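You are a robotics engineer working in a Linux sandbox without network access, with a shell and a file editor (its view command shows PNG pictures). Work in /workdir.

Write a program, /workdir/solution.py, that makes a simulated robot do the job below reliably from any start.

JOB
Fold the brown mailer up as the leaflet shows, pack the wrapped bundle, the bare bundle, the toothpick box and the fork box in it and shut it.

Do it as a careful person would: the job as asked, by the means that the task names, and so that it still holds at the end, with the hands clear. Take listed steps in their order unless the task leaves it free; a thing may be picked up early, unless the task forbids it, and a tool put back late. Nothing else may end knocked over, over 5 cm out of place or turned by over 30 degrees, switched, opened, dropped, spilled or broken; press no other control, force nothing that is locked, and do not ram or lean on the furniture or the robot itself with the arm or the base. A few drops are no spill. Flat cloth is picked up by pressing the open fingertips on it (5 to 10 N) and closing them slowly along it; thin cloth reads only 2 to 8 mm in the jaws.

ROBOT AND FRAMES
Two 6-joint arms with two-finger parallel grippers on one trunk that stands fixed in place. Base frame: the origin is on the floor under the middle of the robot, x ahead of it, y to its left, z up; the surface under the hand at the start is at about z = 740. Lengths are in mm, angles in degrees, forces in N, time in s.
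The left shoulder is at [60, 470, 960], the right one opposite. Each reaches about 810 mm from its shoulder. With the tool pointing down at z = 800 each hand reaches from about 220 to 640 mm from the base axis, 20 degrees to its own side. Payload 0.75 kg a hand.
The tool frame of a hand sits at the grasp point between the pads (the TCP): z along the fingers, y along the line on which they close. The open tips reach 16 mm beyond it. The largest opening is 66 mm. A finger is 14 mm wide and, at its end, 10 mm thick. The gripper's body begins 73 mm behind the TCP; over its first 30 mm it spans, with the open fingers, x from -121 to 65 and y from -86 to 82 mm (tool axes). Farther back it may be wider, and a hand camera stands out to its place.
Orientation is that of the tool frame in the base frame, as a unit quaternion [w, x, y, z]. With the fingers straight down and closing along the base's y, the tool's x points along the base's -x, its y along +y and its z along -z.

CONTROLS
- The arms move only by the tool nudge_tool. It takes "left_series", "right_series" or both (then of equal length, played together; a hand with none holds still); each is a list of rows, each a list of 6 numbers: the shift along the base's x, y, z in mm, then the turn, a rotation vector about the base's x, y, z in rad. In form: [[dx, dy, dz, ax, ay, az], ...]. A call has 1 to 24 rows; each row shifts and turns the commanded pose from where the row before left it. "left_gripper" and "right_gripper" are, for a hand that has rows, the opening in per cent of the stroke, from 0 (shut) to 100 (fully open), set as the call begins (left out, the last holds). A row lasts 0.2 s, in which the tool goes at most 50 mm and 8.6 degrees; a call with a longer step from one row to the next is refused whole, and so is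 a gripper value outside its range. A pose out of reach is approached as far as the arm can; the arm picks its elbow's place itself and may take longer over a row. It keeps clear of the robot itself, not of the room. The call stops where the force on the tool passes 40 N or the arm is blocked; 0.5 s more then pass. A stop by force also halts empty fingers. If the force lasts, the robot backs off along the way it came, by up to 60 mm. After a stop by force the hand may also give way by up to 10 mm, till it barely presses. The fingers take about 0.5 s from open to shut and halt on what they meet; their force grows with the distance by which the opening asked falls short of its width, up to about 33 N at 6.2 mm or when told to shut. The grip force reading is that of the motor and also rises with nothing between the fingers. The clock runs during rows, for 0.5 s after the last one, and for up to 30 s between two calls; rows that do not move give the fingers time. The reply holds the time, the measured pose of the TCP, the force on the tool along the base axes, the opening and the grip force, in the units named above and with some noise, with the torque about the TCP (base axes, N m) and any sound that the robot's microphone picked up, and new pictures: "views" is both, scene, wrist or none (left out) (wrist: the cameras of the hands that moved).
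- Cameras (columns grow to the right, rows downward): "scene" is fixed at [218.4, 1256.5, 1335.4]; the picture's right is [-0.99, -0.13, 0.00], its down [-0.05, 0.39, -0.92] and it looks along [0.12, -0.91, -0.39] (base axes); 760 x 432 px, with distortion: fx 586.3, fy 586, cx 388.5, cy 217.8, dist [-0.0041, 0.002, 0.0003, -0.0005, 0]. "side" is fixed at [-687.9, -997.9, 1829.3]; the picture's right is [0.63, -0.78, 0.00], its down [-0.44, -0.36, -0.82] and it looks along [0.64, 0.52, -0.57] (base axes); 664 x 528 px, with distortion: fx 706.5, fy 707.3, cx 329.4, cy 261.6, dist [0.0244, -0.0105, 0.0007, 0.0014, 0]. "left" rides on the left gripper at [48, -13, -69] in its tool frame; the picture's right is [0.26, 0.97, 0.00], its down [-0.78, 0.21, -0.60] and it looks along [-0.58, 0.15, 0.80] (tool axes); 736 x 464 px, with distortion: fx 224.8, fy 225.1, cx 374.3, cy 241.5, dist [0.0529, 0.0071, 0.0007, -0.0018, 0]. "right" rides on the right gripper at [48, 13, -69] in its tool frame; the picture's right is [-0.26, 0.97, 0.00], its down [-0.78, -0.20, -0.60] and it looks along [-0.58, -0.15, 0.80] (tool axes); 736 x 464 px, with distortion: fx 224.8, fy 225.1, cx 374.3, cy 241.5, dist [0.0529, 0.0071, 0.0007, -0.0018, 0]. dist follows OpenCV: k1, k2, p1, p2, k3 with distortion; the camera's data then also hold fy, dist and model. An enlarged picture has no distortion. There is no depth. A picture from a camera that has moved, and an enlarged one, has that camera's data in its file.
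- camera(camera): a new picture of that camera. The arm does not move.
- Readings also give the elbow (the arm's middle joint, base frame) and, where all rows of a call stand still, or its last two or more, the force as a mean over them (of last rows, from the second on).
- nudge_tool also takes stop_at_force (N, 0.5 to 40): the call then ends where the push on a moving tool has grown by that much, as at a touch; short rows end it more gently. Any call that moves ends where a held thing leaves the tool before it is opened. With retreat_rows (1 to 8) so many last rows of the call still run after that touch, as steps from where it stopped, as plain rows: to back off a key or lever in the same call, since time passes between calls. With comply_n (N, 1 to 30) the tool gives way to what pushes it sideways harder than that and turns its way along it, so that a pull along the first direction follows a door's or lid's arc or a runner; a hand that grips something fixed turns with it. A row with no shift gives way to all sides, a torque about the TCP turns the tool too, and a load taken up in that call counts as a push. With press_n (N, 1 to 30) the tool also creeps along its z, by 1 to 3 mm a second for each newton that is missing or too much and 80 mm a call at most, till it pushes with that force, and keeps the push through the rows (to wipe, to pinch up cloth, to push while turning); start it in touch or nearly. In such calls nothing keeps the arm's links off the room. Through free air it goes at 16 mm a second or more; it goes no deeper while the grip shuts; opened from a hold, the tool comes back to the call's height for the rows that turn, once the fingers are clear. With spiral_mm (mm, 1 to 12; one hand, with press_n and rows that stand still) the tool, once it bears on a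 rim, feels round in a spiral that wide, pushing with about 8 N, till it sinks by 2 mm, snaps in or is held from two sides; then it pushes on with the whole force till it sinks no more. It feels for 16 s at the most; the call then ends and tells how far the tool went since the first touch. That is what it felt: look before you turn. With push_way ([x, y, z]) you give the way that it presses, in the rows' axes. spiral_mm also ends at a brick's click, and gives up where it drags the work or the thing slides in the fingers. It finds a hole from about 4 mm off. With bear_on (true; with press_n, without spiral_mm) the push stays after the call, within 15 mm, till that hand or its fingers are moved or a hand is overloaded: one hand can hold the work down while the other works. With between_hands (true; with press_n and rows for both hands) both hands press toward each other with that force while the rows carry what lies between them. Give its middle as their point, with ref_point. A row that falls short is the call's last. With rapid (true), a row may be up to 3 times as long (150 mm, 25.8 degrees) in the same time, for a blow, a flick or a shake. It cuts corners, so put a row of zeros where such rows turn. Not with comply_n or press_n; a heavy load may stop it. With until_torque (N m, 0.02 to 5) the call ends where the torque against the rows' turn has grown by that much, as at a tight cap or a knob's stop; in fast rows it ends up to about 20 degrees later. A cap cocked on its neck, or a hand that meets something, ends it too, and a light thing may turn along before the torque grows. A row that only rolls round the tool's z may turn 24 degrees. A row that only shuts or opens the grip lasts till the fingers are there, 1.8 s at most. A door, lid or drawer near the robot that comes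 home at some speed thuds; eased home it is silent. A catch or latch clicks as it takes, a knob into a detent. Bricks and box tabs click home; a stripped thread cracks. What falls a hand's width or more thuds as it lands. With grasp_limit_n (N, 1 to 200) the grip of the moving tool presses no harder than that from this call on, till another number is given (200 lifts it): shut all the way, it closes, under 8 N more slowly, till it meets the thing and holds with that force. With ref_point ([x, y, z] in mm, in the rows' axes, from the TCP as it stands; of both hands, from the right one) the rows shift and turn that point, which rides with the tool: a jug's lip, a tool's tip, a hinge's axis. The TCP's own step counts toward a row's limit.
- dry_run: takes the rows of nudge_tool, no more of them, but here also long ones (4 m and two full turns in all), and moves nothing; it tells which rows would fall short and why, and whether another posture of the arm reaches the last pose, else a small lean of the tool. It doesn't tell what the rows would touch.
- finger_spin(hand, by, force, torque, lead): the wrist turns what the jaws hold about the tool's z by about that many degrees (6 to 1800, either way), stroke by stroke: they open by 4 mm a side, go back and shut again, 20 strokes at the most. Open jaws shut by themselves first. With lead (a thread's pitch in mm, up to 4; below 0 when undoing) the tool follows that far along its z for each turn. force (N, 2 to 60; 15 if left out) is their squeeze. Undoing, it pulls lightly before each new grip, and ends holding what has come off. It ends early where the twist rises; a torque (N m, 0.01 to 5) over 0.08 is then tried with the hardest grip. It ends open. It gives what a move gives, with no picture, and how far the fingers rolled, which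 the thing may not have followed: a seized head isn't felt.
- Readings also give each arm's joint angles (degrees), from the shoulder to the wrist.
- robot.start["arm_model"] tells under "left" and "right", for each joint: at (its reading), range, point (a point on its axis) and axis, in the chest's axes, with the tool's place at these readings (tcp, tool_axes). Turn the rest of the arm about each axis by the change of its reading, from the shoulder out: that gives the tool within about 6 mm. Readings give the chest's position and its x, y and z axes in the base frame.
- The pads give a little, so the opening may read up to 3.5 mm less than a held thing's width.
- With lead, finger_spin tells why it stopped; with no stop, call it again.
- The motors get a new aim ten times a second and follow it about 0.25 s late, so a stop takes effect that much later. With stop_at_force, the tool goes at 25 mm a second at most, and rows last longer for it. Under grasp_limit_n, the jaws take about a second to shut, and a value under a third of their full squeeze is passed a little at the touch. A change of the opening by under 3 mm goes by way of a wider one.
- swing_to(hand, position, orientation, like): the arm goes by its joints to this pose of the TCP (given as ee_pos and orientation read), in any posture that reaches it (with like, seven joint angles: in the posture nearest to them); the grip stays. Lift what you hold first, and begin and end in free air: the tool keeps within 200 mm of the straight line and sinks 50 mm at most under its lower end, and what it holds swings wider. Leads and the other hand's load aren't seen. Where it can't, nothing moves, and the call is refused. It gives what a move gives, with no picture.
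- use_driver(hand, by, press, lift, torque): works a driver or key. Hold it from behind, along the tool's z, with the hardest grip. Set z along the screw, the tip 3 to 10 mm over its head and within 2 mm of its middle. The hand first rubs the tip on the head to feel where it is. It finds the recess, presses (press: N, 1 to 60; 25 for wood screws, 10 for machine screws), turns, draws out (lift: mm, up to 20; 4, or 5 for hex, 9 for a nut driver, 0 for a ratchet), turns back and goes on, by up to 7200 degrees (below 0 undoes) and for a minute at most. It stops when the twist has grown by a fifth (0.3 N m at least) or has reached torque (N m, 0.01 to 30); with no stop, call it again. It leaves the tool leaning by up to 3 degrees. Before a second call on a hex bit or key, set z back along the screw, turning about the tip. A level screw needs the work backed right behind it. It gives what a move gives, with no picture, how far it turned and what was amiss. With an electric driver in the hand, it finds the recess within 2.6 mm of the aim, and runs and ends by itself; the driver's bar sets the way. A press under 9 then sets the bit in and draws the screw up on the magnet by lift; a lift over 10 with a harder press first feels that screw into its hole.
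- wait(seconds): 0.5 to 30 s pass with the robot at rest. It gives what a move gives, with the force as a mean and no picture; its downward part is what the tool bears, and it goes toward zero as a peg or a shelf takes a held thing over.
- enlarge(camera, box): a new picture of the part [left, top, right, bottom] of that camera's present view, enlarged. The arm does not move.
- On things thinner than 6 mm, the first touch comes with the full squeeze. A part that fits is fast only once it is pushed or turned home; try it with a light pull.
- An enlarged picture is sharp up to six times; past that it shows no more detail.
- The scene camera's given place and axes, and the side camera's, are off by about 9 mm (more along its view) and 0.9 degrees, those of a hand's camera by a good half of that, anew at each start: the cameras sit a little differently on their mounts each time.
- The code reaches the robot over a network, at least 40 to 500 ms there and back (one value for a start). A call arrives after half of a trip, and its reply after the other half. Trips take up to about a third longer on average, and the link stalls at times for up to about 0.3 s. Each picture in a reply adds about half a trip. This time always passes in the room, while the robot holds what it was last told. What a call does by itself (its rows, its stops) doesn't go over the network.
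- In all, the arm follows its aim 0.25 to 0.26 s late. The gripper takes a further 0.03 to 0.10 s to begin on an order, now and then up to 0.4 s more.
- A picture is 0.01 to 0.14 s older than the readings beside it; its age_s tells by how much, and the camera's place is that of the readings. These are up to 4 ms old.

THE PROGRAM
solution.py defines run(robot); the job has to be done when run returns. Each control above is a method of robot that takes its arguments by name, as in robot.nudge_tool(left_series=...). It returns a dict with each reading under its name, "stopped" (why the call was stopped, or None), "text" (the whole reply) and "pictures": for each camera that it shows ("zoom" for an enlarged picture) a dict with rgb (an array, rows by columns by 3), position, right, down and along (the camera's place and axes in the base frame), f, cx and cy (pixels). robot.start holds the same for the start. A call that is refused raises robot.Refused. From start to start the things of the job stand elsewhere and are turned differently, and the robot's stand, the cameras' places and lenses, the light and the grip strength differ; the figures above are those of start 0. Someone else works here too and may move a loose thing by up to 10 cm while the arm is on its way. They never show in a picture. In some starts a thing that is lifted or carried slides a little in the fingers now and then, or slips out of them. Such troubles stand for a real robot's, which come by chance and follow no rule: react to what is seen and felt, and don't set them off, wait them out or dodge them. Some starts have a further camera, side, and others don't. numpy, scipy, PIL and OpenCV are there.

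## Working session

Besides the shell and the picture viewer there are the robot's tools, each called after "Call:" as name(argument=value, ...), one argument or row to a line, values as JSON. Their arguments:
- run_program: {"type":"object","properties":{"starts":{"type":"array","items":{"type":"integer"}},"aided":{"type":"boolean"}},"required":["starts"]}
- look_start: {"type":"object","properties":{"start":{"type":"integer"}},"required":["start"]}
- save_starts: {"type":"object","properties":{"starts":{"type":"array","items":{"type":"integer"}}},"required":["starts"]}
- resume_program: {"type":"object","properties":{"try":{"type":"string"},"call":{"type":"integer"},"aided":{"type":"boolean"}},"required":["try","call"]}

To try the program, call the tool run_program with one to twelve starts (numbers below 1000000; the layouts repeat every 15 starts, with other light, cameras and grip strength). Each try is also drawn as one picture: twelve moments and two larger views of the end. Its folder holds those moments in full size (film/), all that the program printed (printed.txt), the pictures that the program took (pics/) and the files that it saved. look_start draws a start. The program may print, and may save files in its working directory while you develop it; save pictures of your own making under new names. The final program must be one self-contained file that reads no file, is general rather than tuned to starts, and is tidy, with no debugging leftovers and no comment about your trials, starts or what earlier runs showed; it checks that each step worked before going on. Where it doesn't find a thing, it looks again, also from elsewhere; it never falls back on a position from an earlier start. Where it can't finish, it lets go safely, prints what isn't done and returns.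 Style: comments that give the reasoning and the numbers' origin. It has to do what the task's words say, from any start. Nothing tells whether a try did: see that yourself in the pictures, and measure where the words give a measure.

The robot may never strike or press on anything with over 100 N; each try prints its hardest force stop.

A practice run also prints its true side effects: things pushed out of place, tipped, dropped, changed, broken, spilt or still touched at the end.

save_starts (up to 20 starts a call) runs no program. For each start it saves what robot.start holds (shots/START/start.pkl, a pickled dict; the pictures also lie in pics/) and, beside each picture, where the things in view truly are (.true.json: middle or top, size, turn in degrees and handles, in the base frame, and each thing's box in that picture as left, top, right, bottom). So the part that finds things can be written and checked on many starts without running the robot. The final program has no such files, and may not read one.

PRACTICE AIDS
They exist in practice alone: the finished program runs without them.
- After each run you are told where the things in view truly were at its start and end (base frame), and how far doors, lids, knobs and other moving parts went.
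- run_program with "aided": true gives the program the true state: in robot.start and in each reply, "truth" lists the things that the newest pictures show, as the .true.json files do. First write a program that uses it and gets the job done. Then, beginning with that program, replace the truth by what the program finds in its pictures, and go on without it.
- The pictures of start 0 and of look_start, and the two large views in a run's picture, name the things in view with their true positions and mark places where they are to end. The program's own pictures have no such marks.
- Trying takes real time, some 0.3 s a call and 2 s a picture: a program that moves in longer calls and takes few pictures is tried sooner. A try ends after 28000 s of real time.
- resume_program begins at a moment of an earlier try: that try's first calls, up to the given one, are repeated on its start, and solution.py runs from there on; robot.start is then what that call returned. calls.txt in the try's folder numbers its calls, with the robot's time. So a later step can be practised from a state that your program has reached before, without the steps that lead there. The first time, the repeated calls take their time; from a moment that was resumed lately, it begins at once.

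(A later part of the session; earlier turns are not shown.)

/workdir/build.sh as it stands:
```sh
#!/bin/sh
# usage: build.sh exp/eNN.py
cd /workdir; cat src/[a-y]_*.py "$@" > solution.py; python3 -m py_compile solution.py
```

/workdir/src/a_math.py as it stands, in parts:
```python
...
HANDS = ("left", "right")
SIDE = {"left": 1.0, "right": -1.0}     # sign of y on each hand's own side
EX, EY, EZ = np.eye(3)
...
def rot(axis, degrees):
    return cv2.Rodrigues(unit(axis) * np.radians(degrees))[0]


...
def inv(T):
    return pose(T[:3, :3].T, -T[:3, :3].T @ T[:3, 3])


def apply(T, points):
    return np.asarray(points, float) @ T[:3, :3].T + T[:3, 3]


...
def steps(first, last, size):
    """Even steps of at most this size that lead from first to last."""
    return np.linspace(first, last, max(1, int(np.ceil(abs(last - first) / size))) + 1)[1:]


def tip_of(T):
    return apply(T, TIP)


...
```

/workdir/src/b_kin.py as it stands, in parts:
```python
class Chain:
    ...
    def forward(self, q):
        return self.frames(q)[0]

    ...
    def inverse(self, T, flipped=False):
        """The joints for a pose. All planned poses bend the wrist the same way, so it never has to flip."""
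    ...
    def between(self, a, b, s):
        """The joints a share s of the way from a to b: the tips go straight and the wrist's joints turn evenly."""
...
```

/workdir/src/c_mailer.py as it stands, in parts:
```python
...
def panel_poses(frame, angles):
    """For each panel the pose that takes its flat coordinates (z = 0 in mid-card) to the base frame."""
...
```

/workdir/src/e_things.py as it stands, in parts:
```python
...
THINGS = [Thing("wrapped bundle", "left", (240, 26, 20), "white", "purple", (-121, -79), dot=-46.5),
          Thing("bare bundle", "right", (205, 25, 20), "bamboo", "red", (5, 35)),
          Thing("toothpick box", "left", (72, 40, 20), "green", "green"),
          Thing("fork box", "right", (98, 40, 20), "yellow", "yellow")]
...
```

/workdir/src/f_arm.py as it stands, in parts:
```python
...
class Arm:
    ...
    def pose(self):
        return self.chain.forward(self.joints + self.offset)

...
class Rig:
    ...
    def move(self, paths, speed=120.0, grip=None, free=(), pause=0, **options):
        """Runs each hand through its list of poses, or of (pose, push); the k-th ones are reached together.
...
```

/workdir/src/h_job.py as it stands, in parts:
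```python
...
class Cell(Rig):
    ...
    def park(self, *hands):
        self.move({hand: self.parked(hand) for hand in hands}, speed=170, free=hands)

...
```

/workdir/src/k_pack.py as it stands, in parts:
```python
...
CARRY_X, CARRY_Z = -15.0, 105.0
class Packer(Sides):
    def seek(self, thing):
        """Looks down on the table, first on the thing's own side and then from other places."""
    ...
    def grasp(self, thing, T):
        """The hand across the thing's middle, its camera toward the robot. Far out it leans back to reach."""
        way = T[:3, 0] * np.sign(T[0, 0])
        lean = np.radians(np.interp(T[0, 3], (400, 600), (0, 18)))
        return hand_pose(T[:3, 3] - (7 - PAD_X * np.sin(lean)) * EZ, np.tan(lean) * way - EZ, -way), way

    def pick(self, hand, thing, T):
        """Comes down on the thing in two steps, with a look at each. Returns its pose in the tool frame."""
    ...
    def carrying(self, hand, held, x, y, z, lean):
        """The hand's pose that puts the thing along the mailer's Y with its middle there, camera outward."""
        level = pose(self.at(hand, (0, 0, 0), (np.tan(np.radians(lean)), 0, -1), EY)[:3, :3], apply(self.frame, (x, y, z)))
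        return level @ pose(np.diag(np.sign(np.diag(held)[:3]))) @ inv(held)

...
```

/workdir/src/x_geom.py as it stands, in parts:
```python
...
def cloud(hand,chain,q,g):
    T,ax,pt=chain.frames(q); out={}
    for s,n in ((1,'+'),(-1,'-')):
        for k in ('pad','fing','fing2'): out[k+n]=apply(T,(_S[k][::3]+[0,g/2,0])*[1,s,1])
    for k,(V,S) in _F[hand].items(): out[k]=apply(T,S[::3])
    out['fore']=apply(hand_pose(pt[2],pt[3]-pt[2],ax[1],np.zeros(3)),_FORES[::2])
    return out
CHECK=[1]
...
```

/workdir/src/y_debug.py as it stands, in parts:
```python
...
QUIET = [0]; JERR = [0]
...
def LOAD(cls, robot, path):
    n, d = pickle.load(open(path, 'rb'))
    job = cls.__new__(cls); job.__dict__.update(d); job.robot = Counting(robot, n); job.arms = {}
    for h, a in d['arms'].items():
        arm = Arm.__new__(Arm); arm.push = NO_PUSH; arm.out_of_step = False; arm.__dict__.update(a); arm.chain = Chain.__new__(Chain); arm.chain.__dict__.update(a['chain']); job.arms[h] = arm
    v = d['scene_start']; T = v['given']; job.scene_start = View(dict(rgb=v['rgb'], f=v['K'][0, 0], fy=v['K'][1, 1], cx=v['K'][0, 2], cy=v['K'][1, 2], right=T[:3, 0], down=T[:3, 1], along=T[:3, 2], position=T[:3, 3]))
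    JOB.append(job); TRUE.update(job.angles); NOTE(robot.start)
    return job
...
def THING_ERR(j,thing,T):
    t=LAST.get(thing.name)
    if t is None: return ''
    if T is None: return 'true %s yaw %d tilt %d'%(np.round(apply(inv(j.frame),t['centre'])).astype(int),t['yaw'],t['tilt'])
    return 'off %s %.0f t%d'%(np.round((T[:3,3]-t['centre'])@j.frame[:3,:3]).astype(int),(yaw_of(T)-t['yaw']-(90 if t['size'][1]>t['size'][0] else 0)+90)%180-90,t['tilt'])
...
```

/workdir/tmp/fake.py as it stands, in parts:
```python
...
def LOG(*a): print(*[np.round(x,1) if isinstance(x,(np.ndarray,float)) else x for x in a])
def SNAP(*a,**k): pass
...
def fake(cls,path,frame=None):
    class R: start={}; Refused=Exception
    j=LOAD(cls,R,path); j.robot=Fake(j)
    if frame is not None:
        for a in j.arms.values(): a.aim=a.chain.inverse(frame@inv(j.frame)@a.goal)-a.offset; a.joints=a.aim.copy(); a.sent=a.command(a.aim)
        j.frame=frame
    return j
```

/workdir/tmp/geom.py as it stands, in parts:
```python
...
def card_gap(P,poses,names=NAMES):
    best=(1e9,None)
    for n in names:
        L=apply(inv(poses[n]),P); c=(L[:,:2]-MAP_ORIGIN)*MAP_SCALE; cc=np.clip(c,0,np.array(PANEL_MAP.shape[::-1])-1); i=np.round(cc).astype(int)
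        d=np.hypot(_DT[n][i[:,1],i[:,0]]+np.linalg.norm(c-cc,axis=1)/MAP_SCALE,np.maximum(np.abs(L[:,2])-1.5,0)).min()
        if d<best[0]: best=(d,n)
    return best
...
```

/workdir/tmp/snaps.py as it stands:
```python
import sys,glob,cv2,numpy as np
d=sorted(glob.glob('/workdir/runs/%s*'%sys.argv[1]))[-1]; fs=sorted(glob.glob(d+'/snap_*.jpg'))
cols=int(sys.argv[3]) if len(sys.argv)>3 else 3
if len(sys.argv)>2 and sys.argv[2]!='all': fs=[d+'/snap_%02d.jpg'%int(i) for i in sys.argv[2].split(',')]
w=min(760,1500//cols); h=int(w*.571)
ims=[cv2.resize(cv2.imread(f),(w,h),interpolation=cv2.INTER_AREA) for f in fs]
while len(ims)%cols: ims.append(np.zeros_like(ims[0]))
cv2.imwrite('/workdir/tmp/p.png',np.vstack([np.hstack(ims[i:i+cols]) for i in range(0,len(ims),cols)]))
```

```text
truly, at the start (base frame, mm): brown mailer middle [355.0, 32.0, 741.0], turned -105.0 degrees; wrapped bundle middle [401.0, 352.0, 750.0], turned -95.0 degrees; brown mailer inside top [358.0, 31.0, 743.0], turned -105.0 degrees; bare bundle middle [521.0, -320.0, 750.0], turned -86.0 degrees; toothpick box middle [345.0, 469.0, 750.0], turned -34.0 degrees; fork box middle [434.0, -434.0, 750.0], turned -26.0 degrees; brown mailer left outer wall middle [398.0, 192.0, 741.0], turned to 0.0 degrees (shut 90.0, open 0.0); brown mailer left wall top middle [407.0, 223.0, 741.0], turned to 0.0 degrees (shut 90.0, open 0.0); brown mailer left front ear middle [317.0, 207.0, 741.0], turned to -0.0 degrees (shut 90.0, open 0.0); brown mailer left inner wall middle [415.0, 253.0, 741.0], turned to 0.0 degrees (shut 90.0, open 0.0); brown mailer right outer wall middle [311.0, -128.0, 741.0], turned to 0.0 degrees (shut 90.0, open 0.0); brown mailer right back ear middle [393.0, -142.0, 741.0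], turned to 0.0 degrees (shut 90.0, open 0.0); brown mailer right wall top middle [303.0, -159.0, 741.0], turned to 0.0 degrees (shut 90.0, open 0.0); brown mailer right inner wall middle [294.0, -189.0, 741.0], turned to 0.0 degrees (shut 90.0, open 0.0); brown mailer left back ear middle [476.0, 163.0, 741.0], turned to 0.0 degrees (shut 90.0, open 0.0); brown mailer right front ear middle [233.0, -99.0, 741.0], turned to -0.0 degrees (shut 90.0, open 0.0)
truly, at the end (base frame, mm): brown mailer middle [343.0, -238.0, 741.0], turned -74.0 degrees; wrapped bundle middle [404.0, 32.0, 848.0], turned -178.0 degrees; brown mailer inside top [347.0, -236.0, 743.0], turned -74.0 degrees; bare bundle middle [525.0, -342.0, 750.0], turned -73.0 degrees; toothpick box middle [345.0, 469.0, 750.0], turned -34.0 degrees; fork box middle [434.0, -434.0, 750.0], turned -26.0 degrees; brown mailer right wall top middle [381.0, -366.0, 799.0], turned to 85.9 degrees (shut 90.0, open 0.0); brown mailer right lid wing middle [448.0, -360.0, 853.0], turned to 0.1 degrees (shut 90.0, open 0.0); brown mailer right front ear middle [348.0, -376.0, 771.0], turned to 89.4 degrees (shut 90.0, open 0.0); brown mailer right outer wall middle [382.0, -370.0, 770.0], turned to 89.5 degrees (shut 90.0, open 0.0); brown mailer right inner wall middle [380.0, -363.0, 771.0], turned to 93.4 degrees (shut 90.0, open 0.0); brown mailer right back ear middle [413.0, -357.0, 771.0], turned to 89.4 degrees (shut 90.0, open 0.0); brown mailer left lid wing middle [366.0, -78.0, 853.0], turned to -1.3 degrees (shut 90.0, open 0.0); brown mailer left back ear middle [338.0, -99.0, 771.0], turned to 89.4 degrees (shut 90.0, open 0.0); brown mailer left wall top middle [305.0, -109.0, 799.0], turned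 to 88.0 degrees (shut 90.0, open 0.0); brown mailer lid middle [407.0, -219.0, 852.0], turned to 0.3 degrees (shut 90.0, open 0.0)
truly, parts that move: brown mailer left outer wall turns from 90 (shut) to 0 (open) degrees: 0 at the start, 0 to 89.8 on the way, 89.5 at the end; brown mailer left wall top turns from 90 (shut) to 0 (open) degrees: 0 at the start, -0.1 to 91.8 on the way, 88 at the end; brown mailer left front ear turns from 90 (shut) to 0 (open) degrees: -0 at the start, -0 to 129.2 on the way, 89.4 at the end; brown mailer left inner wall turns from 90 (shut) to 0 (open) degrees: 0 at the start, 0 to 109 on the way, 91.3 at the end; brown mailer right outer wall turns from 90 (shut) to 0 (open) degrees: 0 at the start, 0 to 90.3 on the way, 89.5 at the end; brown mailer right back ear turns from 90 (shut) to 0 (open) degrees: 0 at the start, 0 to 138.5 on the way, 89.4 at the end; brown mailer right wall top turns from 90 (shut) to 0 (open) degrees: 0 at the start, -0.1 to 86.1 on the way, 85.9 at the end; brown mailer right inner wall turns from 90 (shut) to 0 (open) degrees: 0 at the start, -0.1 to 111 on the way, 93.4 at the end

start 313: the program ran to its end; ended at 834 s after 272 calls; force stops 1, the hardest at 40 N; side effects: none; picture: runs/080_start313/film.png
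truly, at the start (base frame, mm): brown mailer middle [372.0, -4.0, 741.0], turned -95.0 degrees; wrapped bundle middle [518.0, 333.0, 750.0], turned -109.0 degrees; brown mailer inside top [376.0, -4.0, 743.0], turned -95.0 degrees; bare bundle middle [397.0, -315.0, 750.0], turned -86.0 degrees; toothpick box middle [442.0, 469.0, 750.0], turned 22.0 degrees; fork box middle [456.0, -373.0, 750.0], turned 1.0 degrees; brown mailer left front ear middle [303.0, 161.0, 741.0], turned to -0.0 degrees (shut 90.0, open 0.0); brown mailer right outer wall middle [358.0, -169.0, 741.0], turned to 0.0 degrees (shut 90.0, open 0.0); brown mailer right front ear middle [276.0, -155.0, 741.0], turned to -0.0 degrees (shut 90.0, open 0.0); brown mailer left outer wall middle [386.0, 162.0, 741.0], turned to 0.0 degrees (shut 90.0, open 0.0); brown mailer right wall top middle [356.0, -201.0, 741.0], turned to 0.0 degrees (shut 90.0, open 0.0); brown mailer left wall top middle [389.0, 193.0, 741.0], turned to 0.0 degrees (shut 90.0, open 0.0); brown mailer left inner wall middle [391.0, 224.0, 741.0], turned to 0.0 degrees (shut 90.0, open 0.0); brown mailer right inner wall middle [353.0, -232.0, 741.0], turned to 0.0 degrees (shut 90.0, open 0.0); brown mailer right back ear middle [441.0, -169.0, 741.0], turned to 0.0 degrees (shut 90.0, open 0.0); brown mailer front wall middle [288.0, 3.0, 741.0], turned to -0.0 degrees (shut 90.0, open 0.0)
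truly, at the end (base frame, mm): brown mailer middle [321.0, -227.0, 741.0], turned -58.0 degrees; wrapped bundle middle [422.0, -19.0, 753.0], turned -3.0 degrees; brown mailer inside top [325.0, -225.0, 743.0], turned -58.0 degrees; bare bundle middle [406.0, -357.0, 750.0], turned -62.0 degrees; toothpick box middle [442.0, 469.0, 750.0], turned 22.0 degrees; fork box middle [460.0, -382.0, 750.0], turned 10.0 degrees; brown mailer tuck flap middle [383.0, -188.0, 931.0], turned to 0.1 degrees (shut 90.0, open 0.0); brown mailer left wall top middle [249.0, -114.0, 799.0], turned to 88.2 degrees (shut 90.0, open 0.0); brown mailer left lid wing middle [298.0, -68.0, 853.0], turned to 1.4 degrees (shut 90.0, open 0.0); brown mailer lid middle [377.0, -192.0, 852.0], turned to 0.3 degrees (shut 90.0, open 0.0); brown mailer left front ear middle [221.0, -132.0, 771.0], turned to 89.4 degrees (shut 90.0, open 0.0); brown mailer left outer wall middle [247.0, -111.0, 770.0], turned to 89.5 degrees (shut 90.0, open 0.0); brown mailer left inner wall middle [251.0, -117.0, 771.0], turned to 91.1 degrees (shut 90.0, open 0.0); brown mailer left back ear middle [278.0, -96.0, 771.0], turned to 89.4 degrees (shut 90.0, open 0.0); brown mailer right lid wing middle [456.0, -315.0, 853.0], turned to 0.1 degrees (shut 90.0, open 0.0); brown mailer right wall top middle [393.0, -340.0, 799.0], turned to 80.2 degrees (shut 90.0, open 0.0)
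truly, parts that move: brown mailer left front ear turns from 90 (shut) to 0 (open) degrees: -0 at the start, -0 to 130 on the way, 89.4 at the end; brown mailer right outer wall turns from 90 (shut) to 0 (open) degrees: 0 at the start, 0 to 90.5 on the way, 89.5 at the end; brown mailer right front ear turns from 90 (shut) to 0 (open) degrees: -0 at the start, -0 to 134.8 on the way, 89.4 at the end; brown mailer left outer wall turns from 90 (shut) to 0 (open) degrees: 0 at the start, 0 to 89.9 on the way, 89.5 at the end; brown mailer right wall top turns from 90 (shut) to 0 (open) degrees: 0 at the start, 0 to 80.4 on the way, 80.2 at the end; brown mailer left wall top turns from 90 (shut) to 0 (open) degrees: 0 at the start, 0 to 91.9 on the way, 88.2 at the end; brown mailer left inner wall turns from 90 (shut) to 0 (open) degrees: 0 at the start, 0 to 105.6 on the way, 91.1 at the end; brown mailer right inner wall turns from 90 (shut) to 0 (open) degrees: 0 at the start, 0 to 112.9 on the way, 99 at the end

start 314: the program ran to its end; ended at 813 s after 286 calls; force stops 0; side effects: none; picture: runs/080_start314/film.png
truly, at the start (base frame, mm): brown mailer middle [355.0, 4.0, 741.0], turned -96.0 degrees; wrapped bundle middle [426.0, 353.0, 750.0], turned -83.0 degrees; brown mailer inside top [359.0, 3.0, 743.0], turned -96.0 degrees; bare bundle middle [498.0, -296.0, 750.0], turned -77.0 degrees; toothpick box middle [376.0, 447.0, 750.0], turned 6.0 degrees; fork box middle [335.0, -407.0, 750.0], turned 6.0 degrees; brown mailer left outer wall middle [373.0, 169.0, 741.0], turned to 0.0 degrees (shut 90.0, open 0.0); brown mailer left front ear middle [290.0, 170.0, 741.0], turned to -0.0 degrees (shut 90.0, open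 0.0); brown mailer right outer wall middle [337.0, -161.0, 741.0], turned to 0.0 degrees (shut 90.0, open 0.0); brown mailer left wall top middle [376.0, 201.0, 741.0], turned to 0.0 degrees (shut 90.0, open 0.0); brown mailer right wall top middle [334.0, -193.0, 741.0], turned to 0.0 degrees (shut 90.0, open 0.0); brown mailer right front ear middle [256.0, -145.0, 741.0], turned to -0.0 degrees (shut 90.0, open 0.0); brown mailer left inner wall middle [379.0, 232.0, 741.0], turned to 0.0 degrees (shut 90.0, open 0.0); brown mailer front wall middle [271.0, 13.0, 741.0], turned to -0.0 degrees (shut 90.0, open 0.0); brown mailer left back ear middle [454.0, 152.0, 741.0], turned to 0.0 degrees (shut 90.0, open 0.0); brown mailer right inner wall middle [330.0, -224.0, 741.0], turned to 0.0 degrees (shut 90.0, open 0.0)
truly, at the end (base frame, mm): brown mailer middle [364.0, 17.0, 741.0], turned -86.0 degrees; wrapped bundle middle [426.0, 353.0, 750.0], turned -83.0 degrees; brown mailer inside top [368.0, 17.0, 743.0], turned -86.0 degrees; bare bundle middle [498.0, -296.0, 750.0], turned -77.0 degrees; toothpick box middle [376.0, 447.0, 750.0], turned 6.0 degrees; fork box middle [335.0, -407.0, 750.0], turned 6.0 degrees; brown mailer right wall top middle [373.0, -117.0, 799.0], turned to 80.5 degrees (shut 90.0, open 0.0); brown mailer right front ear middle [339.0, -119.0, 771.0], turned to 89.4 degrees (shut 90.0, open 0.0); brown mailer right lid wing middle [440.0, -126.0, 853.0], turned to 0.1 degrees (shut 90.0, open 0.0); brown mailer right outer wall middle [373.0, -121.0, 770.0], turned to 89.5 degrees (shut 90.0, open 0.0); brown mailer right inner wall middle [372.0, -114.0, 772.0], turned to 98.7 degrees (shut 90.0, open 0.0); brown mailer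 right back ear middle [407.0, -115.0, 771.0], turned to 89.4 degrees (shut 90.0, open 0.0); brown mailer left lid wing middle [421.0, 167.0, 853.0], turned to 0.2 degrees (shut 90.0, open 0.0); brown mailer left back ear middle [390.0, 153.0, 771.0], turned to 89.4 degrees (shut 90.0, open 0.0); brown mailer left wall top middle [356.0, 151.0, 799.0], turned to 89.3 degrees (shut 90.0, open 0.0); brown mailer left outer wall middle [355.0, 154.0, 770.0], turned to 89.5 degrees (shut 90.0, open 0.0)
truly, parts that move: brown mailer left outer wall turns from 90 (shut) to 0 (open) degrees: 0 at the start, 0 to 89.7 on the way, 89.5 at the end; brown mailer left front ear turns from 90 (shut) to 0 (open) degrees: -0 at the start, -0 to 131 on the way, 89.4 at the end; brown mailer right outer wall turns from 90 (shut) to 0 (open) degrees: 0 at the start, 0 to 90.6 on the way, 89.5 at the end; brown mailer left wall top turns from 90 (shut) to 0 (open) degrees: 0 at the start, 0 to 91.9 on the way, 89.3 at the end; brown mailer right wall top turns from 90 (shut) to 0 (open) degrees: 0 at the start, 0 to 80.7 on the way, 80.5 at the end; brown mailer right front ear turns from 90 (shut) to 0 (open) degrees: -0 at the start, -0 to 136.5 on the way, 89.4 at the end; brown mailer left inner wall turns from 90 (shut) to 0 (open) degrees: 0 at the start, 0 to 108.2 on the way, 90 at the end; brown mailer front wall turns from 90 (shut) to 0 (open) degrees: -0 at the start, -0 to 130.5 on the way, 84.2 at the end

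start 307: the program ran to its end; ended at 878 s after 276 calls; force stops 1, the hardest at 40 N; side effects: none; picture: runs/080_start307/film.png
truly, at the start (base frame, mm): brown mailer middle [409.0, 1.0, 741.0], turned -89.0 degrees; wrapped bundle middle [488.0, 278.0, 750.0], turned -105.0 degrees; brown mailer inside top [413.0, 1.0, 743.0], turned -89.0 degrees; bare bundle middle [414.0, -311.0, 750.0], turned -84.0 degrees; toothpick box middle [399.0, 433.0, 750.0], turned -28.0 degrees; fork box middle [406.0, -387.0, 750.0], turned 22.0 degrees; brown mailer right front ear middle [328.0, -158.0, 741.0], turned to -0.0 degrees (shut 90.0, open 0.0); brown mailer right outer wall middle [411.0, -165.0, 741.0], turned to 0.0 degrees (shut 90.0, open 0.0); brown mailer right wall top middle [411.0, -197.0, 741.0], turned to 0.0 degrees (shut 90.0, open 0.0); brown mailer front wall middle [325.0, 0.0, 741.0], turned to -0.0 degrees (shut 90.0, open 0.0); brown mailer right inner wall middle [411.0, -229.0, 741.0], turned to 0.0 degrees (shut 90.0, open 0.0); brown mailer left front ear middle [325.0, 158.0, 741.0], turned to -0.0 degrees (shut 90.0, open 0.0); brown mailer right back ear middle [493.0, -157.0, 741.0], turned to 0.0 degrees (shut 90.0, open 0.0); brown mailer left outer wall middle [408.0, 167.0, 741.0], turned to 0.0 degrees (shut 90.0, open 0.0); brown mailer left wall top middle [407.0, 198.0, 741.0], turned to 0.0 degrees (shut 90.0, open 0.0); brown mailer back wall middle [493.0, 1.0, 741.0], turned to -0.0 degrees (shut 90.0, open 0.0)
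truly, at the end (base frame, mm): brown mailer middle [325.0, -192.0, 741.0], turned -56.0 degrees; wrapped bundle middle [407.0, -11.0, 753.0], turned 175.0 degrees; brown mailer inside top [328.0, -190.0, 743.0], turned -56.0 degrees; bare bundle middle [420.0, -336.0, 750.0], turned -70.0 degrees; toothpick box middle [399.0, 433.0, 750.0], turned -28.0 degrees; fork box middle [406.0, -387.0, 750.0], turned 22.0 degrees; brown mailer tuck flap middle [384.0, -152.0, 931.0], turned to 1.1 degrees (shut 90.0, open 0.0); brown mailer left lid wing middle [296.0, -34.0, 853.0], turned to 1.4 degrees (shut 90.0, open 0.0); brown mailer left wall top middle [249.0, -81.0, 799.0], turned to 89.0 degrees (shut 90.0, open 0.0); brown mailer left front ear middle [222.0, -100.0, 771.0], turned to 89.4 degrees (shut 90.0, open 0.0); brown mailer right lid wing middle [461.0, -277.0, 853.0], turned to 0.1 degrees (shut 90.0, open 0.0); brown mailer left outer wall middle [248.0, -78.0, 770.0], turned to 89.5 degrees (shut 90.0, open 0.0); brown mailer lid middle [379.0, -156.0, 852.0], turned to 0.6 degrees (shut 90.0, open 0.0); brown mailer left inner wall middle [252.0, -84.0, 771.0], turned to 90.3 degrees (shut 90.0, open 0.0); brown mailer left back ear middle [277.0, -62.0, 771.0], turned to 89.4 degrees (shut 90.0, open 0.0); brown mailer right wall top middle [400.0, -303.0, 799.0], turned to 85.0 degrees (shut 90.0, open 0.0)
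truly, parts that move: brown mailer right front ear turns from 90 (shut) to 0 (open) degrees: -0 at the start, -0 to 132.9 on the way, 89.4 at the end; brown mailer right outer wall turns from 90 (shut) to 0 (open) degrees: 0 at the start, 0 to 90.7 on the way, 89.5 at the end; brown mailer right wall top turns from 90 (shut) to 0 (open) degrees: 0 at the start, 0 to 85.3 on the way, 85 at the end; brown mailer front wall turns from 90 (shut) to 0 (open) degrees: -0 at the start, -0 to 130.9 on the way, 84.6 at the end; brown mailer right inner wall turns from 90 (shut) to 0 (open) degrees: 0 at the start, 0 to 110.6 on the way, 94.2 at the end; brown mailer left front ear turns from 90 (shut) to 0 (open) degrees: -0 at the start, -0 to 134.9 on the way, 89.4 at the end; brown mailer right back ear turns from 90 (shut) to 0 (open) degrees: 0 at the start, -0.5 to 140.3 on the way, 89.4 at the end; brown mailer left outer wall turns from 90 (shut) to 0 (open) degrees: 0 at the start, 0 to 89.8 on the way, 89.5 at the end
```

```bash
cd /workdir; for s in 308 311 314; do echo == $s; sed -n '/STEP wrapped/,$p' runs/080_start$s/log.txt | grep -v CK | cut -c1-260 | head -14; done; echo == 309; cat runs/080_start309/log.txt | cut -c1-200
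```

```text
== 308
STEP wrapped bundle t=821
seek wrapped bundle left 0.89 off [3 4 0] 0 t0
 look 0 0.90 off [4 4 0] 0 t0
 look 1 0.83 off [1 6 0] 0 t0
 gripped [-1.0 -1.6 7.4] 24.90 off [0 5 0] 1 t0
  MOVED bare bundle t=848 [493.0 -303.0 750.0] -83.00 -> [497.0 -327.0 750.0] -68.00 0 hands [353.5 101.2 839.7] [343.9 -232.2 854.7]
  MOVED fork box t=848 [455.0 -371.0 750.0] -2.00 -> [461.0 -385.0 750.0] 12.00 0 hands [353.5 101.2 839.7] [343.9 -232.2 854.7]
 in jaws 0.85 [-1.7 0.0 11.6] 0.66 off [ 8  4 -3] 1 t12
LOOK #265 0.310 [341.4 -202.7] 2.6 err [-6.0 22.4] -18.1 Ltop=83/89 Linner=95/91 | tuck=-1 | 345,-225,741/20/0
LOOK #269 0.018 [354.6 -222.3] 20.7 err [-0.5 -0.5] 0.0 Ltop=83/89 Linner=95/91 | 
 placed 0.78 [133.2 213.4 13.0] off [8 0 3] 3 t0
STEP wrapped bundle t=873
seek wrapped bundle left 0.79 off [7 6 0] 1 t0
 look 0 0.89 off [8 1 0] 1 t0
== 311
STEP wrapped bundle t=768
seek wrapped bundle left 0.82 off [-2  2  0] 2 t0
 look 0 0.89 off [-3  1  0] 1 t0
 look 1 0.83 off [-5  1  0] 1 t0
 gripped [-2.0 0.5 7.7] 25.00 off [-5  2  0] 1 t0
  MOVED bare bundle t=792 [522.0 -224.0 750.0] -64.00 -> [527.0 -238.0 750.0] -56.00 0 hands [436.7 319.3 839.0] [343.4 -226.5 854.9]
  MOVED fork box t=792 [511.0 -323.0 750.0] -10.00 -> [522.0 -336.0 750.0] -2.00 0 hands [356.1 57.8 840.0] [343.6 -226.5 854.7]
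 in jaws 0.83 [-2.3 0.4 11.2] -0.14 off [-2  0 -4] -0 t13
  MOVED bare bundle t=796 [531.0 -250.0 750.0] -50.00 -> [535.0 -264.0 750.0] -41.00 0 hands [361.5 30.1 833.2] [343.6 -226.5 854.6]
  MOVED fork box t=796 [523.0 -336.0 750.0] -2.00 -> [538.0 -350.0 750.0] 10.00 0 hands [361.5 30.1 833.2] [343.6 -226.5 854.6]
LOOK #264 0.298 [377.9 -116.5] -56.0 err [79.3 90.9] -79.2 | Lwing=-2 lid=0 tuck=0 | 339,-231,741/23/0
LOOK #268 0.418 [351.4 -198.6] 15.2 err [23.0 25.8] -8.1 | | 338,-231,741/23/0
TROUBLE the mailer is not as expected, and its shape cannot be made out
SNAP 1 trouble  L [1.5 0.1 0.6] op66.0 R [0.9 0.0 -0.9] op65.9
== 314
STEP wrapped bundle t=761
seek wrapped bundle left 0.88 off [6 2 0] 0 t0
 look 0 0.88 off [6 2 0] 0 t0
 look 1 0.26 off [4 2 0] 0 t0
STEP wrapped bundle t=773
seek wrapped bundle left 0.87 off [7 2 0] 0 t0
 look 0 0.88 off [6 2 0] 0 t0
 look 1 0.24 off [4 2 0] 0 t0
STEP wrapped bundle t=783
seek wrapped bundle left 0.87 off [6 2 0] 0 t0
 look 0 0.88 off [6 1 0] 0 t0
 look 1 0.13 off [4 2 0] 0 t0
STEP wrapped bundle t=793
seek wrapped bundle left 0.87 off [6 1 0] 0 t0
== 309
find 0.91
TROUBLE a hand camera does not show its fingertips
SNAP 1 trouble | 370,33,741/-10/0 L [-0.4 -0.3 -0.5] op66.2 R [0.9 -2.0 -1.0] op66.2
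```

```bash
cd /workdir; cat > exp/e_carry.py <<'E'


def go(robot):
    j=LOAD(Job,robot,'/workdir/runs/080_start311/'+CK); QUIET[0]=0; CHECK[0]=0
    th=THINGS[0]; j.park(*HANDS); T=j.seek(th); hand="left"; held=j.pick(hand,th,T)
    up = pose(p=(CARRY_Z - 10) * EZ) @ j.arms[hand].goal
    j.move({hand: up}, speed=80)
    outward = max(0, 275 - abs(apply(inv(j.frame), tip_of(up))[1])) * SIDE[hand] * j.frame[:3, 1]
    a=j.arms[hand]; P=[pose(p=outward) @ up, j.carrying(hand, held, CARRY_X - 10, 275, CARRY_Z, 12), j.carrying(hand, held, CARRY_X, 0, CARRY_Z, 12)]
    Q=[a.chain.inverse(T) for T in P]; LOG(*Q); j.move({hand:P[0]})
    for k,n in ((0,3),(1,5)):
        for s in steps(0,1,1/n):
            j.move({hand:a.chain.forward(a.chain.between(Q[k],Q[k+1],s))},speed=130); LOG(THING_ERR(j,th,None))
            if (k,round(s*n)) in ((0,2),(0,3),(1,1),(1,2),(1,3),(1,4)): SNAP(j,'%d %.2f'%(k,s),(0,100,80),700)
E
ck=$(grep -B1 'STEP wrapped' runs/080_start311/log.txt | grep CK | head -1 | awk '{print $2}'); echo $ck; echo "CK='ck_$ck.pkl'" >> exp/e_carry.py; ./build.sh exp/e_carry.py; grep -n 'LOAD' exp/*.py | tail -2; cat tmp/show.sh
cat > tmp/t_carry.py <<'E'
exec(open('/workdir/tmp/fake.py').read())
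j=fake(Job,sorted(glob.glob('/workdir/runs/080_start311/ck_*.pkl'))[-1]); th=THINGS[0]; hand='left'; a=j.arms[hand]
T=pose(rot(EZ,-114+90),(442,320,750)); G=j.grasp(th,T)[0]; held=inv(G)@T
up=pose(p=95*EZ)@G; outward = max(0, 275 - abs(apply(inv(j.frame), tip_of(up))[1]))*j.frame[:3, 1]
P=[pose(p=outward) @ up, j.carrying(hand, held, CARRY_X - 10, 275, CARRY_Z, 12), j.carrying(hand, held, CARRY_X, 0, CARRY_Z, 12)]
Q=[a.chain.inverse(T) for T in P]; print(np.round(Q)); PP=panel_poses(j.frame,j.angles)
for k,n in ((0,8),(1,8)):
  for s in steps(0,1,1/n):
    q=a.chain.between(Q[k],Q[k+1],s); F=a.chain.forward(q); B=inv(j.frame)@F@held
    pts=apply(F@held,np.array([(x,y,z) for x in np.linspace(-120,120,49) for y in (-13,13) for z in (-10,10)]))
    print(k,round(s,2),np.round(apply(B,[(-120,0,0),(120,0,0)])).tolist(),card_gap(pts,PP),min((card_gap(c,PP)+(n,) for n,c in cloud(hand,a.chain,q,25).items())))
E
python3 tmp/t_carry.py
```

```text
242
exp/e32.py:4:    j=LOAD(Packer,robot,'/workdir/runs/070_start4/ck_slid.pkl'); QUIET[0]=1; ANG(robot.start)
exp/e_carry.py:4:    j=LOAD(Job,robot,'/workdir/runs/080_start311/'+CK); QUIET[0]=0; CHECK[0]=0
#!/bin/sh
# usage: show.sh [ids] [cols]  -> log and snaps of the newest run
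cd /workdir; d=$(ls -d runs/* | tail -1); echo $d; cut -c1-${W:-420} $d/log.txt | tail -${N:-60}; grep -A12 Traceback $d/printed.txt | tail -8; python3 tmp/snaps.py $(basename $d) ${1:-all} ${2:-3} 2>/dev/null
[[ 21.  18. 107.   0.  51.  -3.]
 [ 35.  -0. 135.  -8.  34. -45.]
 [ 59.  36.  78. -11.  58. -22.]]
0 0.12 [[-22.0, 351.0, 104.0], [173.0, 211.0, 106.0]] (np.float64(78.71767012962064), 'left wing') (np.float64(63.82292865616825), 'left wing', 'rail')
0 0.25 [[-26.0, 362.0, 103.0], [149.0, 198.0, 107.0]] (np.float64(60.054885009707164), 'left wing') (np.float64(68.70114225301428), 'left wing', 'fing2-')
0 0.38 [[-29.0, 372.0, 102.0], [123.0, 187.0, 108.0]] (np.float64(37.29962964362287), 'left wing') (np.float64(65.98330147275922), 'tuck', 'd405')
0 0.5 [[-30.0, 380.0, 102.0], [96.0, 176.0, 108.0]] (np.float64(11.461815710511216), 'left wing') (np.float64(60.20469754101905), 'tuck', 'd405')
0 0.62 [[-30.0, 387.0, 102.0], [67.0, 168.0, 108.0]] (np.float64(6.376449137695147), 'left wing') (np.float64(67.03942561739755), 'tuck', 'd405')
0 0.75 [[-29.0, 392.0, 103.0], [37.0, 161.0, 107.0]] (np.float64(12.133293941248212), 'left wing') (np.float64(73.6580994766385), 'tuck', 'd405')
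0 0.88 [[-27.0, 395.0, 104.0], [6.0, 157.0, 106.0]] (np.float64(38.624528122770165), 'left top') (np.float64(90.03010138146274), 'tuck', 'd405')
0 1.0 [[-25.0, 395.0, 105.0], [-25.0, 155.0, 105.0]] (np.float64(37.09494889359219), 'left top') (np.float64(106.67594627151294), 'left wing', 'fing+')
1 0.12 [[-20.0, 361.0, 107.0], [-27.0, 121.0, 103.0]] (np.float64(30.772580339424707), 'left top') (np.float64(79.80427740618039), 'left wing', 'fing+')
1 0.25 [[-16.0, 326.0, 108.0], [-28.0, 86.0, 102.0]] (np.float64(30.574350842743126), 'left top') (np.float64(62.32006243022955), 'left wing', 'fing+')
1 0.38 [[-14.0, 291.0, 109.0], [-28.0, 52.0, 101.0]] (np.float64(31.098227129885117), 'left top') (np.float64(39.53867960258697), 'tuck', 'rail')
1 0.5 [[-12.0, 257.0, 109.0], [-27.0, 18.0, 101.0]] (np.float64(32.104026723763624), 'left top') (np.float64(26.31836274573956), 'tuck', 'rail')
1 0.62 [[-12.0, 223.0, 109.0], [-25.0, -17.0, 101.0]] (np.float64(33.29109989600944), 'left top') (np.float64(22.799022857252524), 'tuck', 'rail')
1 0.75 [[-12.0, 188.0, 109.0], [-22.0, -51.0, 102.0]] (np.float64(34.05761719680442), 'left top') (np.float64(22.463436055921875), 'tuck', 'rail')
1 0.88 [[-13.0, 154.0, 107.0], [-19.0, -86.0, 103.0]] (np.float64(33.87455086123066), 'left top') (np.float64(22.586991241843293), 'tuck', 'rail')
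1 1.0 [[-15.0, 120.0, 105.0], [-15.0, -120.0, 105.0]] (np.float64(33.60486080162775), 'right top') (np.float64(23.098026024570856), 'tuck', 'rail')
```

Call:
resume_program(
  try="080_start311",
  call=242,
  aided=true,
)

```text
start 311: the program ran to its end; ended at 796 s after 25 calls; force stops 0; side effects: sample box flap is still touched; sample wrapped is still touched; picture: runs/081_start311/film.png
truly, at the start (base frame, mm): brown mailer middle [375.0, 36.0, 741.0], turned -88.0 degrees; wrapped bundle middle [442.0, 320.0, 750.0], turned -114.0 degrees; brown mailer inside top [379.0, 37.0, 743.0], turned -88.0 degrees; bare bundle middle [519.0, -213.0, 750.0], turned -70.0 degrees; toothpick box middle [456.0, 453.0, 750.0], turned -21.0 degrees; fork box middle [508.0, -319.0, 750.0], turned -12.0 degrees; brown mailer left wall top middle [368.0, 234.0, 741.0], turned to 0.0 degrees (shut 90.0, open 0.0); brown mailer left outer wall middle [369.0, 202.0, 741.0], turned to 0.0 degrees (shut 90.0, open 0.0); brown mailer left inner wall middle [367.0, 265.0, 741.0], turned to 0.0 degrees (shut 90.0, open 0.0); brown mailer left front ear middle [287.0, 192.0, 741.0], turned to -0.0 degrees (shut 90.0, open 0.0); brown mailer left back ear middle [452.0, 198.0, 741.0], turned to 0.0 degrees (shut 90.0, open 0.0); brown mailer left lid wing middle [537.0, 189.0, 741.0], turned to 0.0 degrees (shut 90.0, open 0.0); brown mailer front wall middle [291.0, 33.0, 741.0], turned to -0.0 degrees (shut 90.0, open 0.0); brown mailer right front ear middle [298.0, -125.0, 741.0], turned to -0.0 degrees (shut 90.0, open 0.0); brown mailer back wall middle [459.0, 40.0, 741.0], turned to -0.0 degrees (shut 90.0, open 0.0); brown mailer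 right outer wall middle [381.0, -129.0, 741.0], turned to 0.0 degrees (shut 90.0, open 0.0)
truly, at the end (base frame, mm): brown mailer middle [346.0, -204.0, 742.0], turned -59.0 degrees; wrapped bundle middle [361.0, 32.0, 848.0], turned -177.0 degrees; brown mailer inside top [350.0, -202.0, 743.0], turned -59.0 degrees; bare bundle middle [531.0, -255.0, 750.0], turned -49.0 degrees; toothpick box middle [456.0, 453.0, 750.0], turned -21.0 degrees; fork box middle [524.0, -339.0, 750.0], turned 1.0 degrees; brown mailer lid middle [402.0, -170.0, 852.0], turned to 1.2 degrees (shut 90.0, open 0.0); brown mailer left lid wing middle [326.0, -45.0, 853.0], turned to 1.4 degrees (shut 90.0, open 0.0); brown mailer tuck flap middle [408.0, -167.0, 931.0], turned to -0.7 degrees (shut 90.0, open 0.0); brown mailer front wall middle [296.0, -234.0, 770.0], turned to 84.2 degrees (shut 90.0, open 0.0); brown mailer back wall middle [396.0, -174.0, 770.0], turned to 84.3 degrees (shut 90.0, open 0.0); brown mailer right wall top middle [416.0, -319.0, 799.0], turned to 81.1 degrees (shut 90.0, open 0.0); brown mailer left back ear middle [306.0, -72.0, 771.0], turned to 89.4 degrees (shut 90.0, open 0.0); brown mailer right inner wall middle [414.0, -316.0, 772.0], turned to 98.1 degrees (shut 90.0, open 0.0); brown mailer right lid wing middle [478.0, -296.0, 853.0], turned to 0.1 degrees (shut 90.0, open 0.0); brown mailer right front ear middle [387.0, -337.0, 771.0], turned to 89.4 degrees (shut 90.0, open 0.0)
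truly, parts that move: brown mailer left wall top turns from 90 (shut) to 0 (open) degrees: 0 at the start, -0.1 to 92 on the way, 88.9 at the end; brown mailer left outer wall turns from 90 (shut) to 0 (open) degrees: 0 at the start, 0 to 89.8 on the way, 89.5 at the end; brown mailer left inner wall turns from 90 (shut) to 0 (open) degrees: 0 at the start, 0 to 109.2 on the way, 90.3 at the end; brown mailer left front ear turns from 90 (shut) to 0 (open) degrees: -0 at the start, -0 to 132.9 on the way, 89.4 at the end; brown mailer left back ear turns from 90 (shut) to 0 (open) degrees: 0 at the start, 0 to 136.3 on the way, 89.4 at the end; brown mailer left lid wing turns from 90 (shut) to 0 (open) degrees: 0 at the start, 0 to 1.6 on the way, 1.4 at the end; brown mailer front wall turns from 90 (shut) to 0 (open) degrees: -0 at the start, -0 to 130.5 on the way, 84.2 at the end; brown mailer right front ear turns from 90 (shut) to 0 (open) degrees: -0 at the start, -0 to 136.2 on the way, 89.4 at the end
```

```bash
cd /workdir; W=200 tmp/show.sh | grep -v '^  #.*camera' | tail -32; sed -n '/STEP wrapped/,$p' runs/080_start306/log.txt | grep -vE 'CK|seek| look [01]|in jaws|gripped' | cut -c1-290
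```

```text
  #248 t=774.3 L [88.8 282.8 40.3] err [1.7 -0.1 -1.1] F [-9 4 4] op 47.8 R [-49.2 -255.5 114.3] err [0.8 -0.5 -0.7] F [-5 -4 2] op 66.0 
 look 1 0.81 off [-5  1  0] 1 t0
  #250 t=777.7 L [83.7 283.9 1.8] err [-1.5 0.5 -1.6] F [-3 1 3] op 47.8 R [-49.0 -255.6 114.7] err [1.0 -0.6 -0.3] F [-4 -3 1] op 66.0 
  #251 t=779.4 L [83.6 284.0 1.5] err [-1.6 0.6 -1.9] F [0 1 4] op 25.1 R [-48.8 -255.6 114.7] err [1.2 -0.6 -0.3] F [-3 -2 1] op 66.0 
 gripped [-2.2 0.2 7.6] 25.10 off [-5  1  0] 1 t0
  #252 t=781.3 L [84.7 282.7 99.0] err [-0.4 -0.7 0.6] F [1 0 -8] op 25.1 R [-48.7 -255.6 114.6] err [1.3 -0.6 -0.4] F [-4 -2 1] op 66.0 
[21.5 17.8 107.6 0.1 51.3 -1.6] [34.9 0.2 134.9 -9.3 34.0 -44.1] [59.4 35.9 77.9 -11.0 58.6 -21.6]
  #253 t=782.2 L [84.9 282.6 99.4] err [-0.3 -0.8 1.0] F [1 1 -8] op 25.1 R [-48.7 -255.6 114.6] err [1.3 -0.6 -0.4] F [-3 -2 1] op 66.0 
  #254 t=783.7 L [49.0 282.3 97.3] err [0.0 1.2 -0.5] F [10 -4 -4] op 25.1 R [-48.6 -255.5 114.6] err [1.4 -0.5 -0.4] F [-3 -2 1] op 66.0 
true [ 54 280 105] yaw -134 tilt 4
  #255 t=785.4 L [13.5 280.1 96.3] err [0.7 1.2 -0.9] F [10 -4 -4] op 25.1 R [-48.6 -255.5 114.5] err [1.4 -0.5 -0.5] F [-3 -2 1] op 66.0 Lwing=1 | 364,25,742/9/0
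true [ 17 278 104] yaw -154 tilt 8
SNAP 1 0 0.67 | 364,25,741/9/0 L [0.7 1.2 -0.9] op25.1 R [1.4 -0.5 -0.5] op66.0
  #257 t=787.5 L [-22.9 278.5 96.0] err [0.5 1.8 -0.6] F [9 -5 -4] op 25.1 R [-48.5 -255.5 114.4] err [1.5 -0.5 -0.6] F [-3 -1 1] op 66.0 | 331,12,742/24/0
true [-21 276 103] yaw -176 tilt 12
SNAP 2 0 1.00 | 331,12,741/24/0 L [0.5 1.8 -0.6] op25.1 R [1.5 -0.5 -0.6] op66.0
  #259 t=789.1 L [-21.8 223.8 96.3] err [-0.4 2.1 -0.3] F [-6 6 2] op 25.1 R [-48.6 -255.6 114.4] err [1.4 -0.6 -0.6] F [-2 -2 1] op 66.0 | 326,-12,741/28/0
true [-20 221 104] yaw -179 tilt 11
SNAP 3 1 0.20  L [-0.4 2.1 -0.3] op25.1 R [1.4 -0.6 -0.6] op66.0
  #261 t=790.6 L [-19.1 168.2 97.5] err [0.3 1.5 0.9] F [-8 11 4] op 25.1 R [-48.6 -255.6 114.3] err [1.4 -0.6 -0.7] F [-2 -1 1] op 66.0 | 326,-49,741/30/0
true [-18 166 106] yaw 180 tilt 10
SNAP 4 1 0.40 | 326,-50,741/30/0 L [0.3 1.5 0.9] op25.1 R [1.4 -0.6 -0.7] op66.0
  #263 t=792.2 L [-17.4 113.2 98.1] err [0.0 1.5 1.5] F [-6 9 1] op 25.1 R [-48.5 -255.6 113.9] err [1.5 -0.6 -1.1] F [-2 -1 1] op 66.0 | 332,-104,741/31/0
true [-16 111 106] yaw 180 tilt 10
SNAP 5 1 0.60  L [0.0 1.5 1.5] op25.1 R [1.5 -0.6 -1.1] op66.0
  #265 t=793.8 L [-15.4 57.8 99.4] err [-0.0 1.1 2.8] F [-6 12 3] op 25.1 R [-48.5 -255.6 113.9] err [1.5 -0.6 -1.1] F [-1 -1 1] op 66.0 lid=1 tuck=-1 | 339,-155,741/31/0
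true [-14  56 108] yaw -179 tilt 11
SNAP 6 1 0.80 | 339,-156,741/31/0 L [-0.0 1.1 2.8] op25.1 R [1.5 -0.6 -1.1] op66.0
  MOVED bare bundle t=796 [524.0 -227.0 750.0] -62.00 -> [531.0 -255.0 750.0] -49.00 0 hands [353.2 88.6 839.4] [343.4 -226.5 853.9]
  MOVED fork box t=796 [508.0 -319.0 750.0] -12.00 -> [524.0 -339.0 750.0] 1.00 0 hands [353.2 88.6 839.4] [343.4 -226.5 853.9]
  #267 t=795.5 L [-13.5 3.4 99.6] err [-0.1 1.7 3.0] F [-6 13 2] op 25.1 R [-48.5 -255.6 113.8] err [1.5 -0.6 -1.2] F [-1 -1 2] op 66.0 | 346,-204,741/31/0
true [-12   1 108] yaw -177 tilt 12
STEP wrapped bundle t=778
LOOK #265 0.019 [374.8 -0.7] 4.3 err [2.5 -0.1] 0.0 Ltop=80/89 Linner=96/91 | 
 placed 0.73 [35.0 -3.1 13.0] off [5 1 0] -0 t0
STEP bare bundle t=820
LOOK #287 0.012 [375.7 -0.6] 4.4 err [3.0 -0.2] 0.1 Ltop=80/89 Linner=96/91 | | 369,-2,741/4/0
 placed 0.62 [-5.3 -0.6 13.0] off [5 3 0] 0 t0
STEP toothpick box t=859
LOOK #309 0.011 [375.4 -0.3] 4.4 err [2.7 0.1] 0.1 Ltop=80/89 Linner=96/91 | 
 placed 0.75 [13.0 56.5 33.0] off [4 1 0] 1 t0
STEP fork box t=899
LOOK #331 0.011 [375.7 -0.5] 4.4 err [3.1 -0.0] 0.1 Ltop=80/89 Linner=96/91 | 
 placed 0.90 [12.7 -41.7 33.0] off [4 3 0] -0 t0
STEP line up the mailer t=938
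clamp 24 24 [1.4 -3.1 4.9] [2.3 3.8 1.5]
LOOK #340 0.009 [363.9 34.8] 4.1 err [3.1 0.3] -0.1 Ltop=80/89 Linner=96/91 | | 357,33,741/4/0
STEP right wing t=956
right wing 130.00 back=88 Rtop=82 Rinner=97 Rwing=142 lid=-4 | 357,34,741/4/0
LOOK #360 0.012 [362.9 36.4] 4.2 err [2.8 -0.0] -0.1 back=88/88 Ltop=80/88 Linner=96/91 Rwing=86/85 | Rwing=85 lid=-1 | 356,35,741/4/0
LOOK #365 0.027 [361.4 37.4] 4.2 err [1.4 1.4] -0.1 Ltop=80/88 Linner=96/91 Rwing=86/85 | 
STEP left wing t=1040
left wing 130.00 Ltop=88 Linner=91 Lwing=134 back=90 lid=-3 | 356,34,741/4/0
LOOK #387 0.012 [362.6 35.4] 4.0 err [2.8 0.0] -0.1 back=92/90 Lwing=83/80 Ltop=80/88 Linner=96/92 | Lwing=80 lid=-0
LOOK #392 0.043 [361.7 36.5] 4.2 err [1.8 0.9] 0.1 Lwing=82/80 Ltop=80/88 Linner=96/92 | 
STEP shut the lid t=1129
pinch 1.70 lid=0 | 356,34,742/4/0
  #406 t=1182.4 L [-39.1 101.9 137.9] err [21.3 -0.1 30.5] F [0 0 5] op 2.2 R [67.5 -105.8 3.4] err [-0.5 -2.8 -3.1] F [-1 -2 2] STOPPED stopped in row 19 (left hand): the force on the tool passed its limit at 40 N (the readings are from after the stop); the commanded pose is now the measu
HALT stopped in row 19 (left hand): the force on the tool passed its limit at 40 N (the readings are from after the stop); the commanded pose is now the measured one
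LOOK #418 0.003 [353.2 59.0] -5.7 err [1.3 1.7] -0.1 lid=9/0 tuck=49/48 Ltop=79/94 Linner=96/86 | Ltop=94 tuck=48 | 348,56,741/-6/0
STEP shut the lid t=1209
pinch 2.00 lid=10 tuck=47 | 349,56,742/-6/0
  #430 t=1255.8 L [-39.3 102.3 138.2] err [22.7 0.3 32.7] F [1 0 2] op 2.2 R [67.3 -104.9 3.7] err [-0.7 -1.9 -2.8] F [-1 -2 2] STOPPED stopped in row 19 (left hand): the force on the tool passed its limit at 40 N (the readings are from after the stop); the commanded pose is now the measur
HALT stopped in row 19 (left hand): the force on the tool passed its limit at 40 N (the readings are from after the stop); the commanded pose is now the measured one
LOOK #441 0.000 [352.6 58.5] -7.3 err [0.9 1.1] -0.2 lid=11/12 tuck=50/75 Ltop=79/94 Linner=96/86 | Ltop=94 lid=12 | 348,56,741/-7/0
STEP shut the lid t=1281
pinch 2.10 tuck=49 | 350,56,742/-7/1
  #452 t=1326.7 L [-37.1 103.1 137.1] err [25.1 1.1 31.7] F [-2 0 5] op 2.1 R [68.3 -104.0 3.5] err [0.3 -1.0 -3.0] F [-2 -1 1] STOPPED stopped in row 19 (left hand): the force on the tool passed its limit at 40 N (the readings are from after the stop); the commanded pose is now the measur
HALT stopped in row 19 (left hand): the force on the tool passed its limit at 40 N (the readings are from after the stop); the commanded pose is now the measured one
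LOOK #463 0.000 [347.4 79.7] -15.1 err [1.0 1.1] -0.1 lid=11/12 tuck=51/50 Ltop=79/94 Linner=96/86 | Ltop=94 tuck=50 | 343,78,741/-15/0
STEP shut the lid t=1351
pinch 1.80 | 349,76,745/-16/3
  #475 t=1397.1 L [-37.6 103.8 136.2] err [24.7 1.8 30.9] F [-1 -1 4] op 2.1 R [69.5 -103.6 3.7] err [1.5 -0.6 -2.8] F [-2 -2 3] STOPPED stopped in row 19 (left hand): the force on the tool passed its limit at 40 N (the readings are from after the stop); the commanded pose is now the measu
HALT stopped in row 19 (left hand): the force on the tool passed its limit at 40 N (the readings are from after the stop); the commanded pose is now the measured one
LOOK #485 0.005 [349.3 78.2] -15.3 err [0.5 1.2] 0.1 lid=11/13 tuck=51/76 Ltop=79/94 Linner=96/86 | Ltop=94 | 345,76,741/-16/0
TROUBLE could not shut the lid
SNAP 1 trouble  L [-4.4 0.1 -6.9] op66.1 R [-4.0 -3.7 -3.4] op65.9
```

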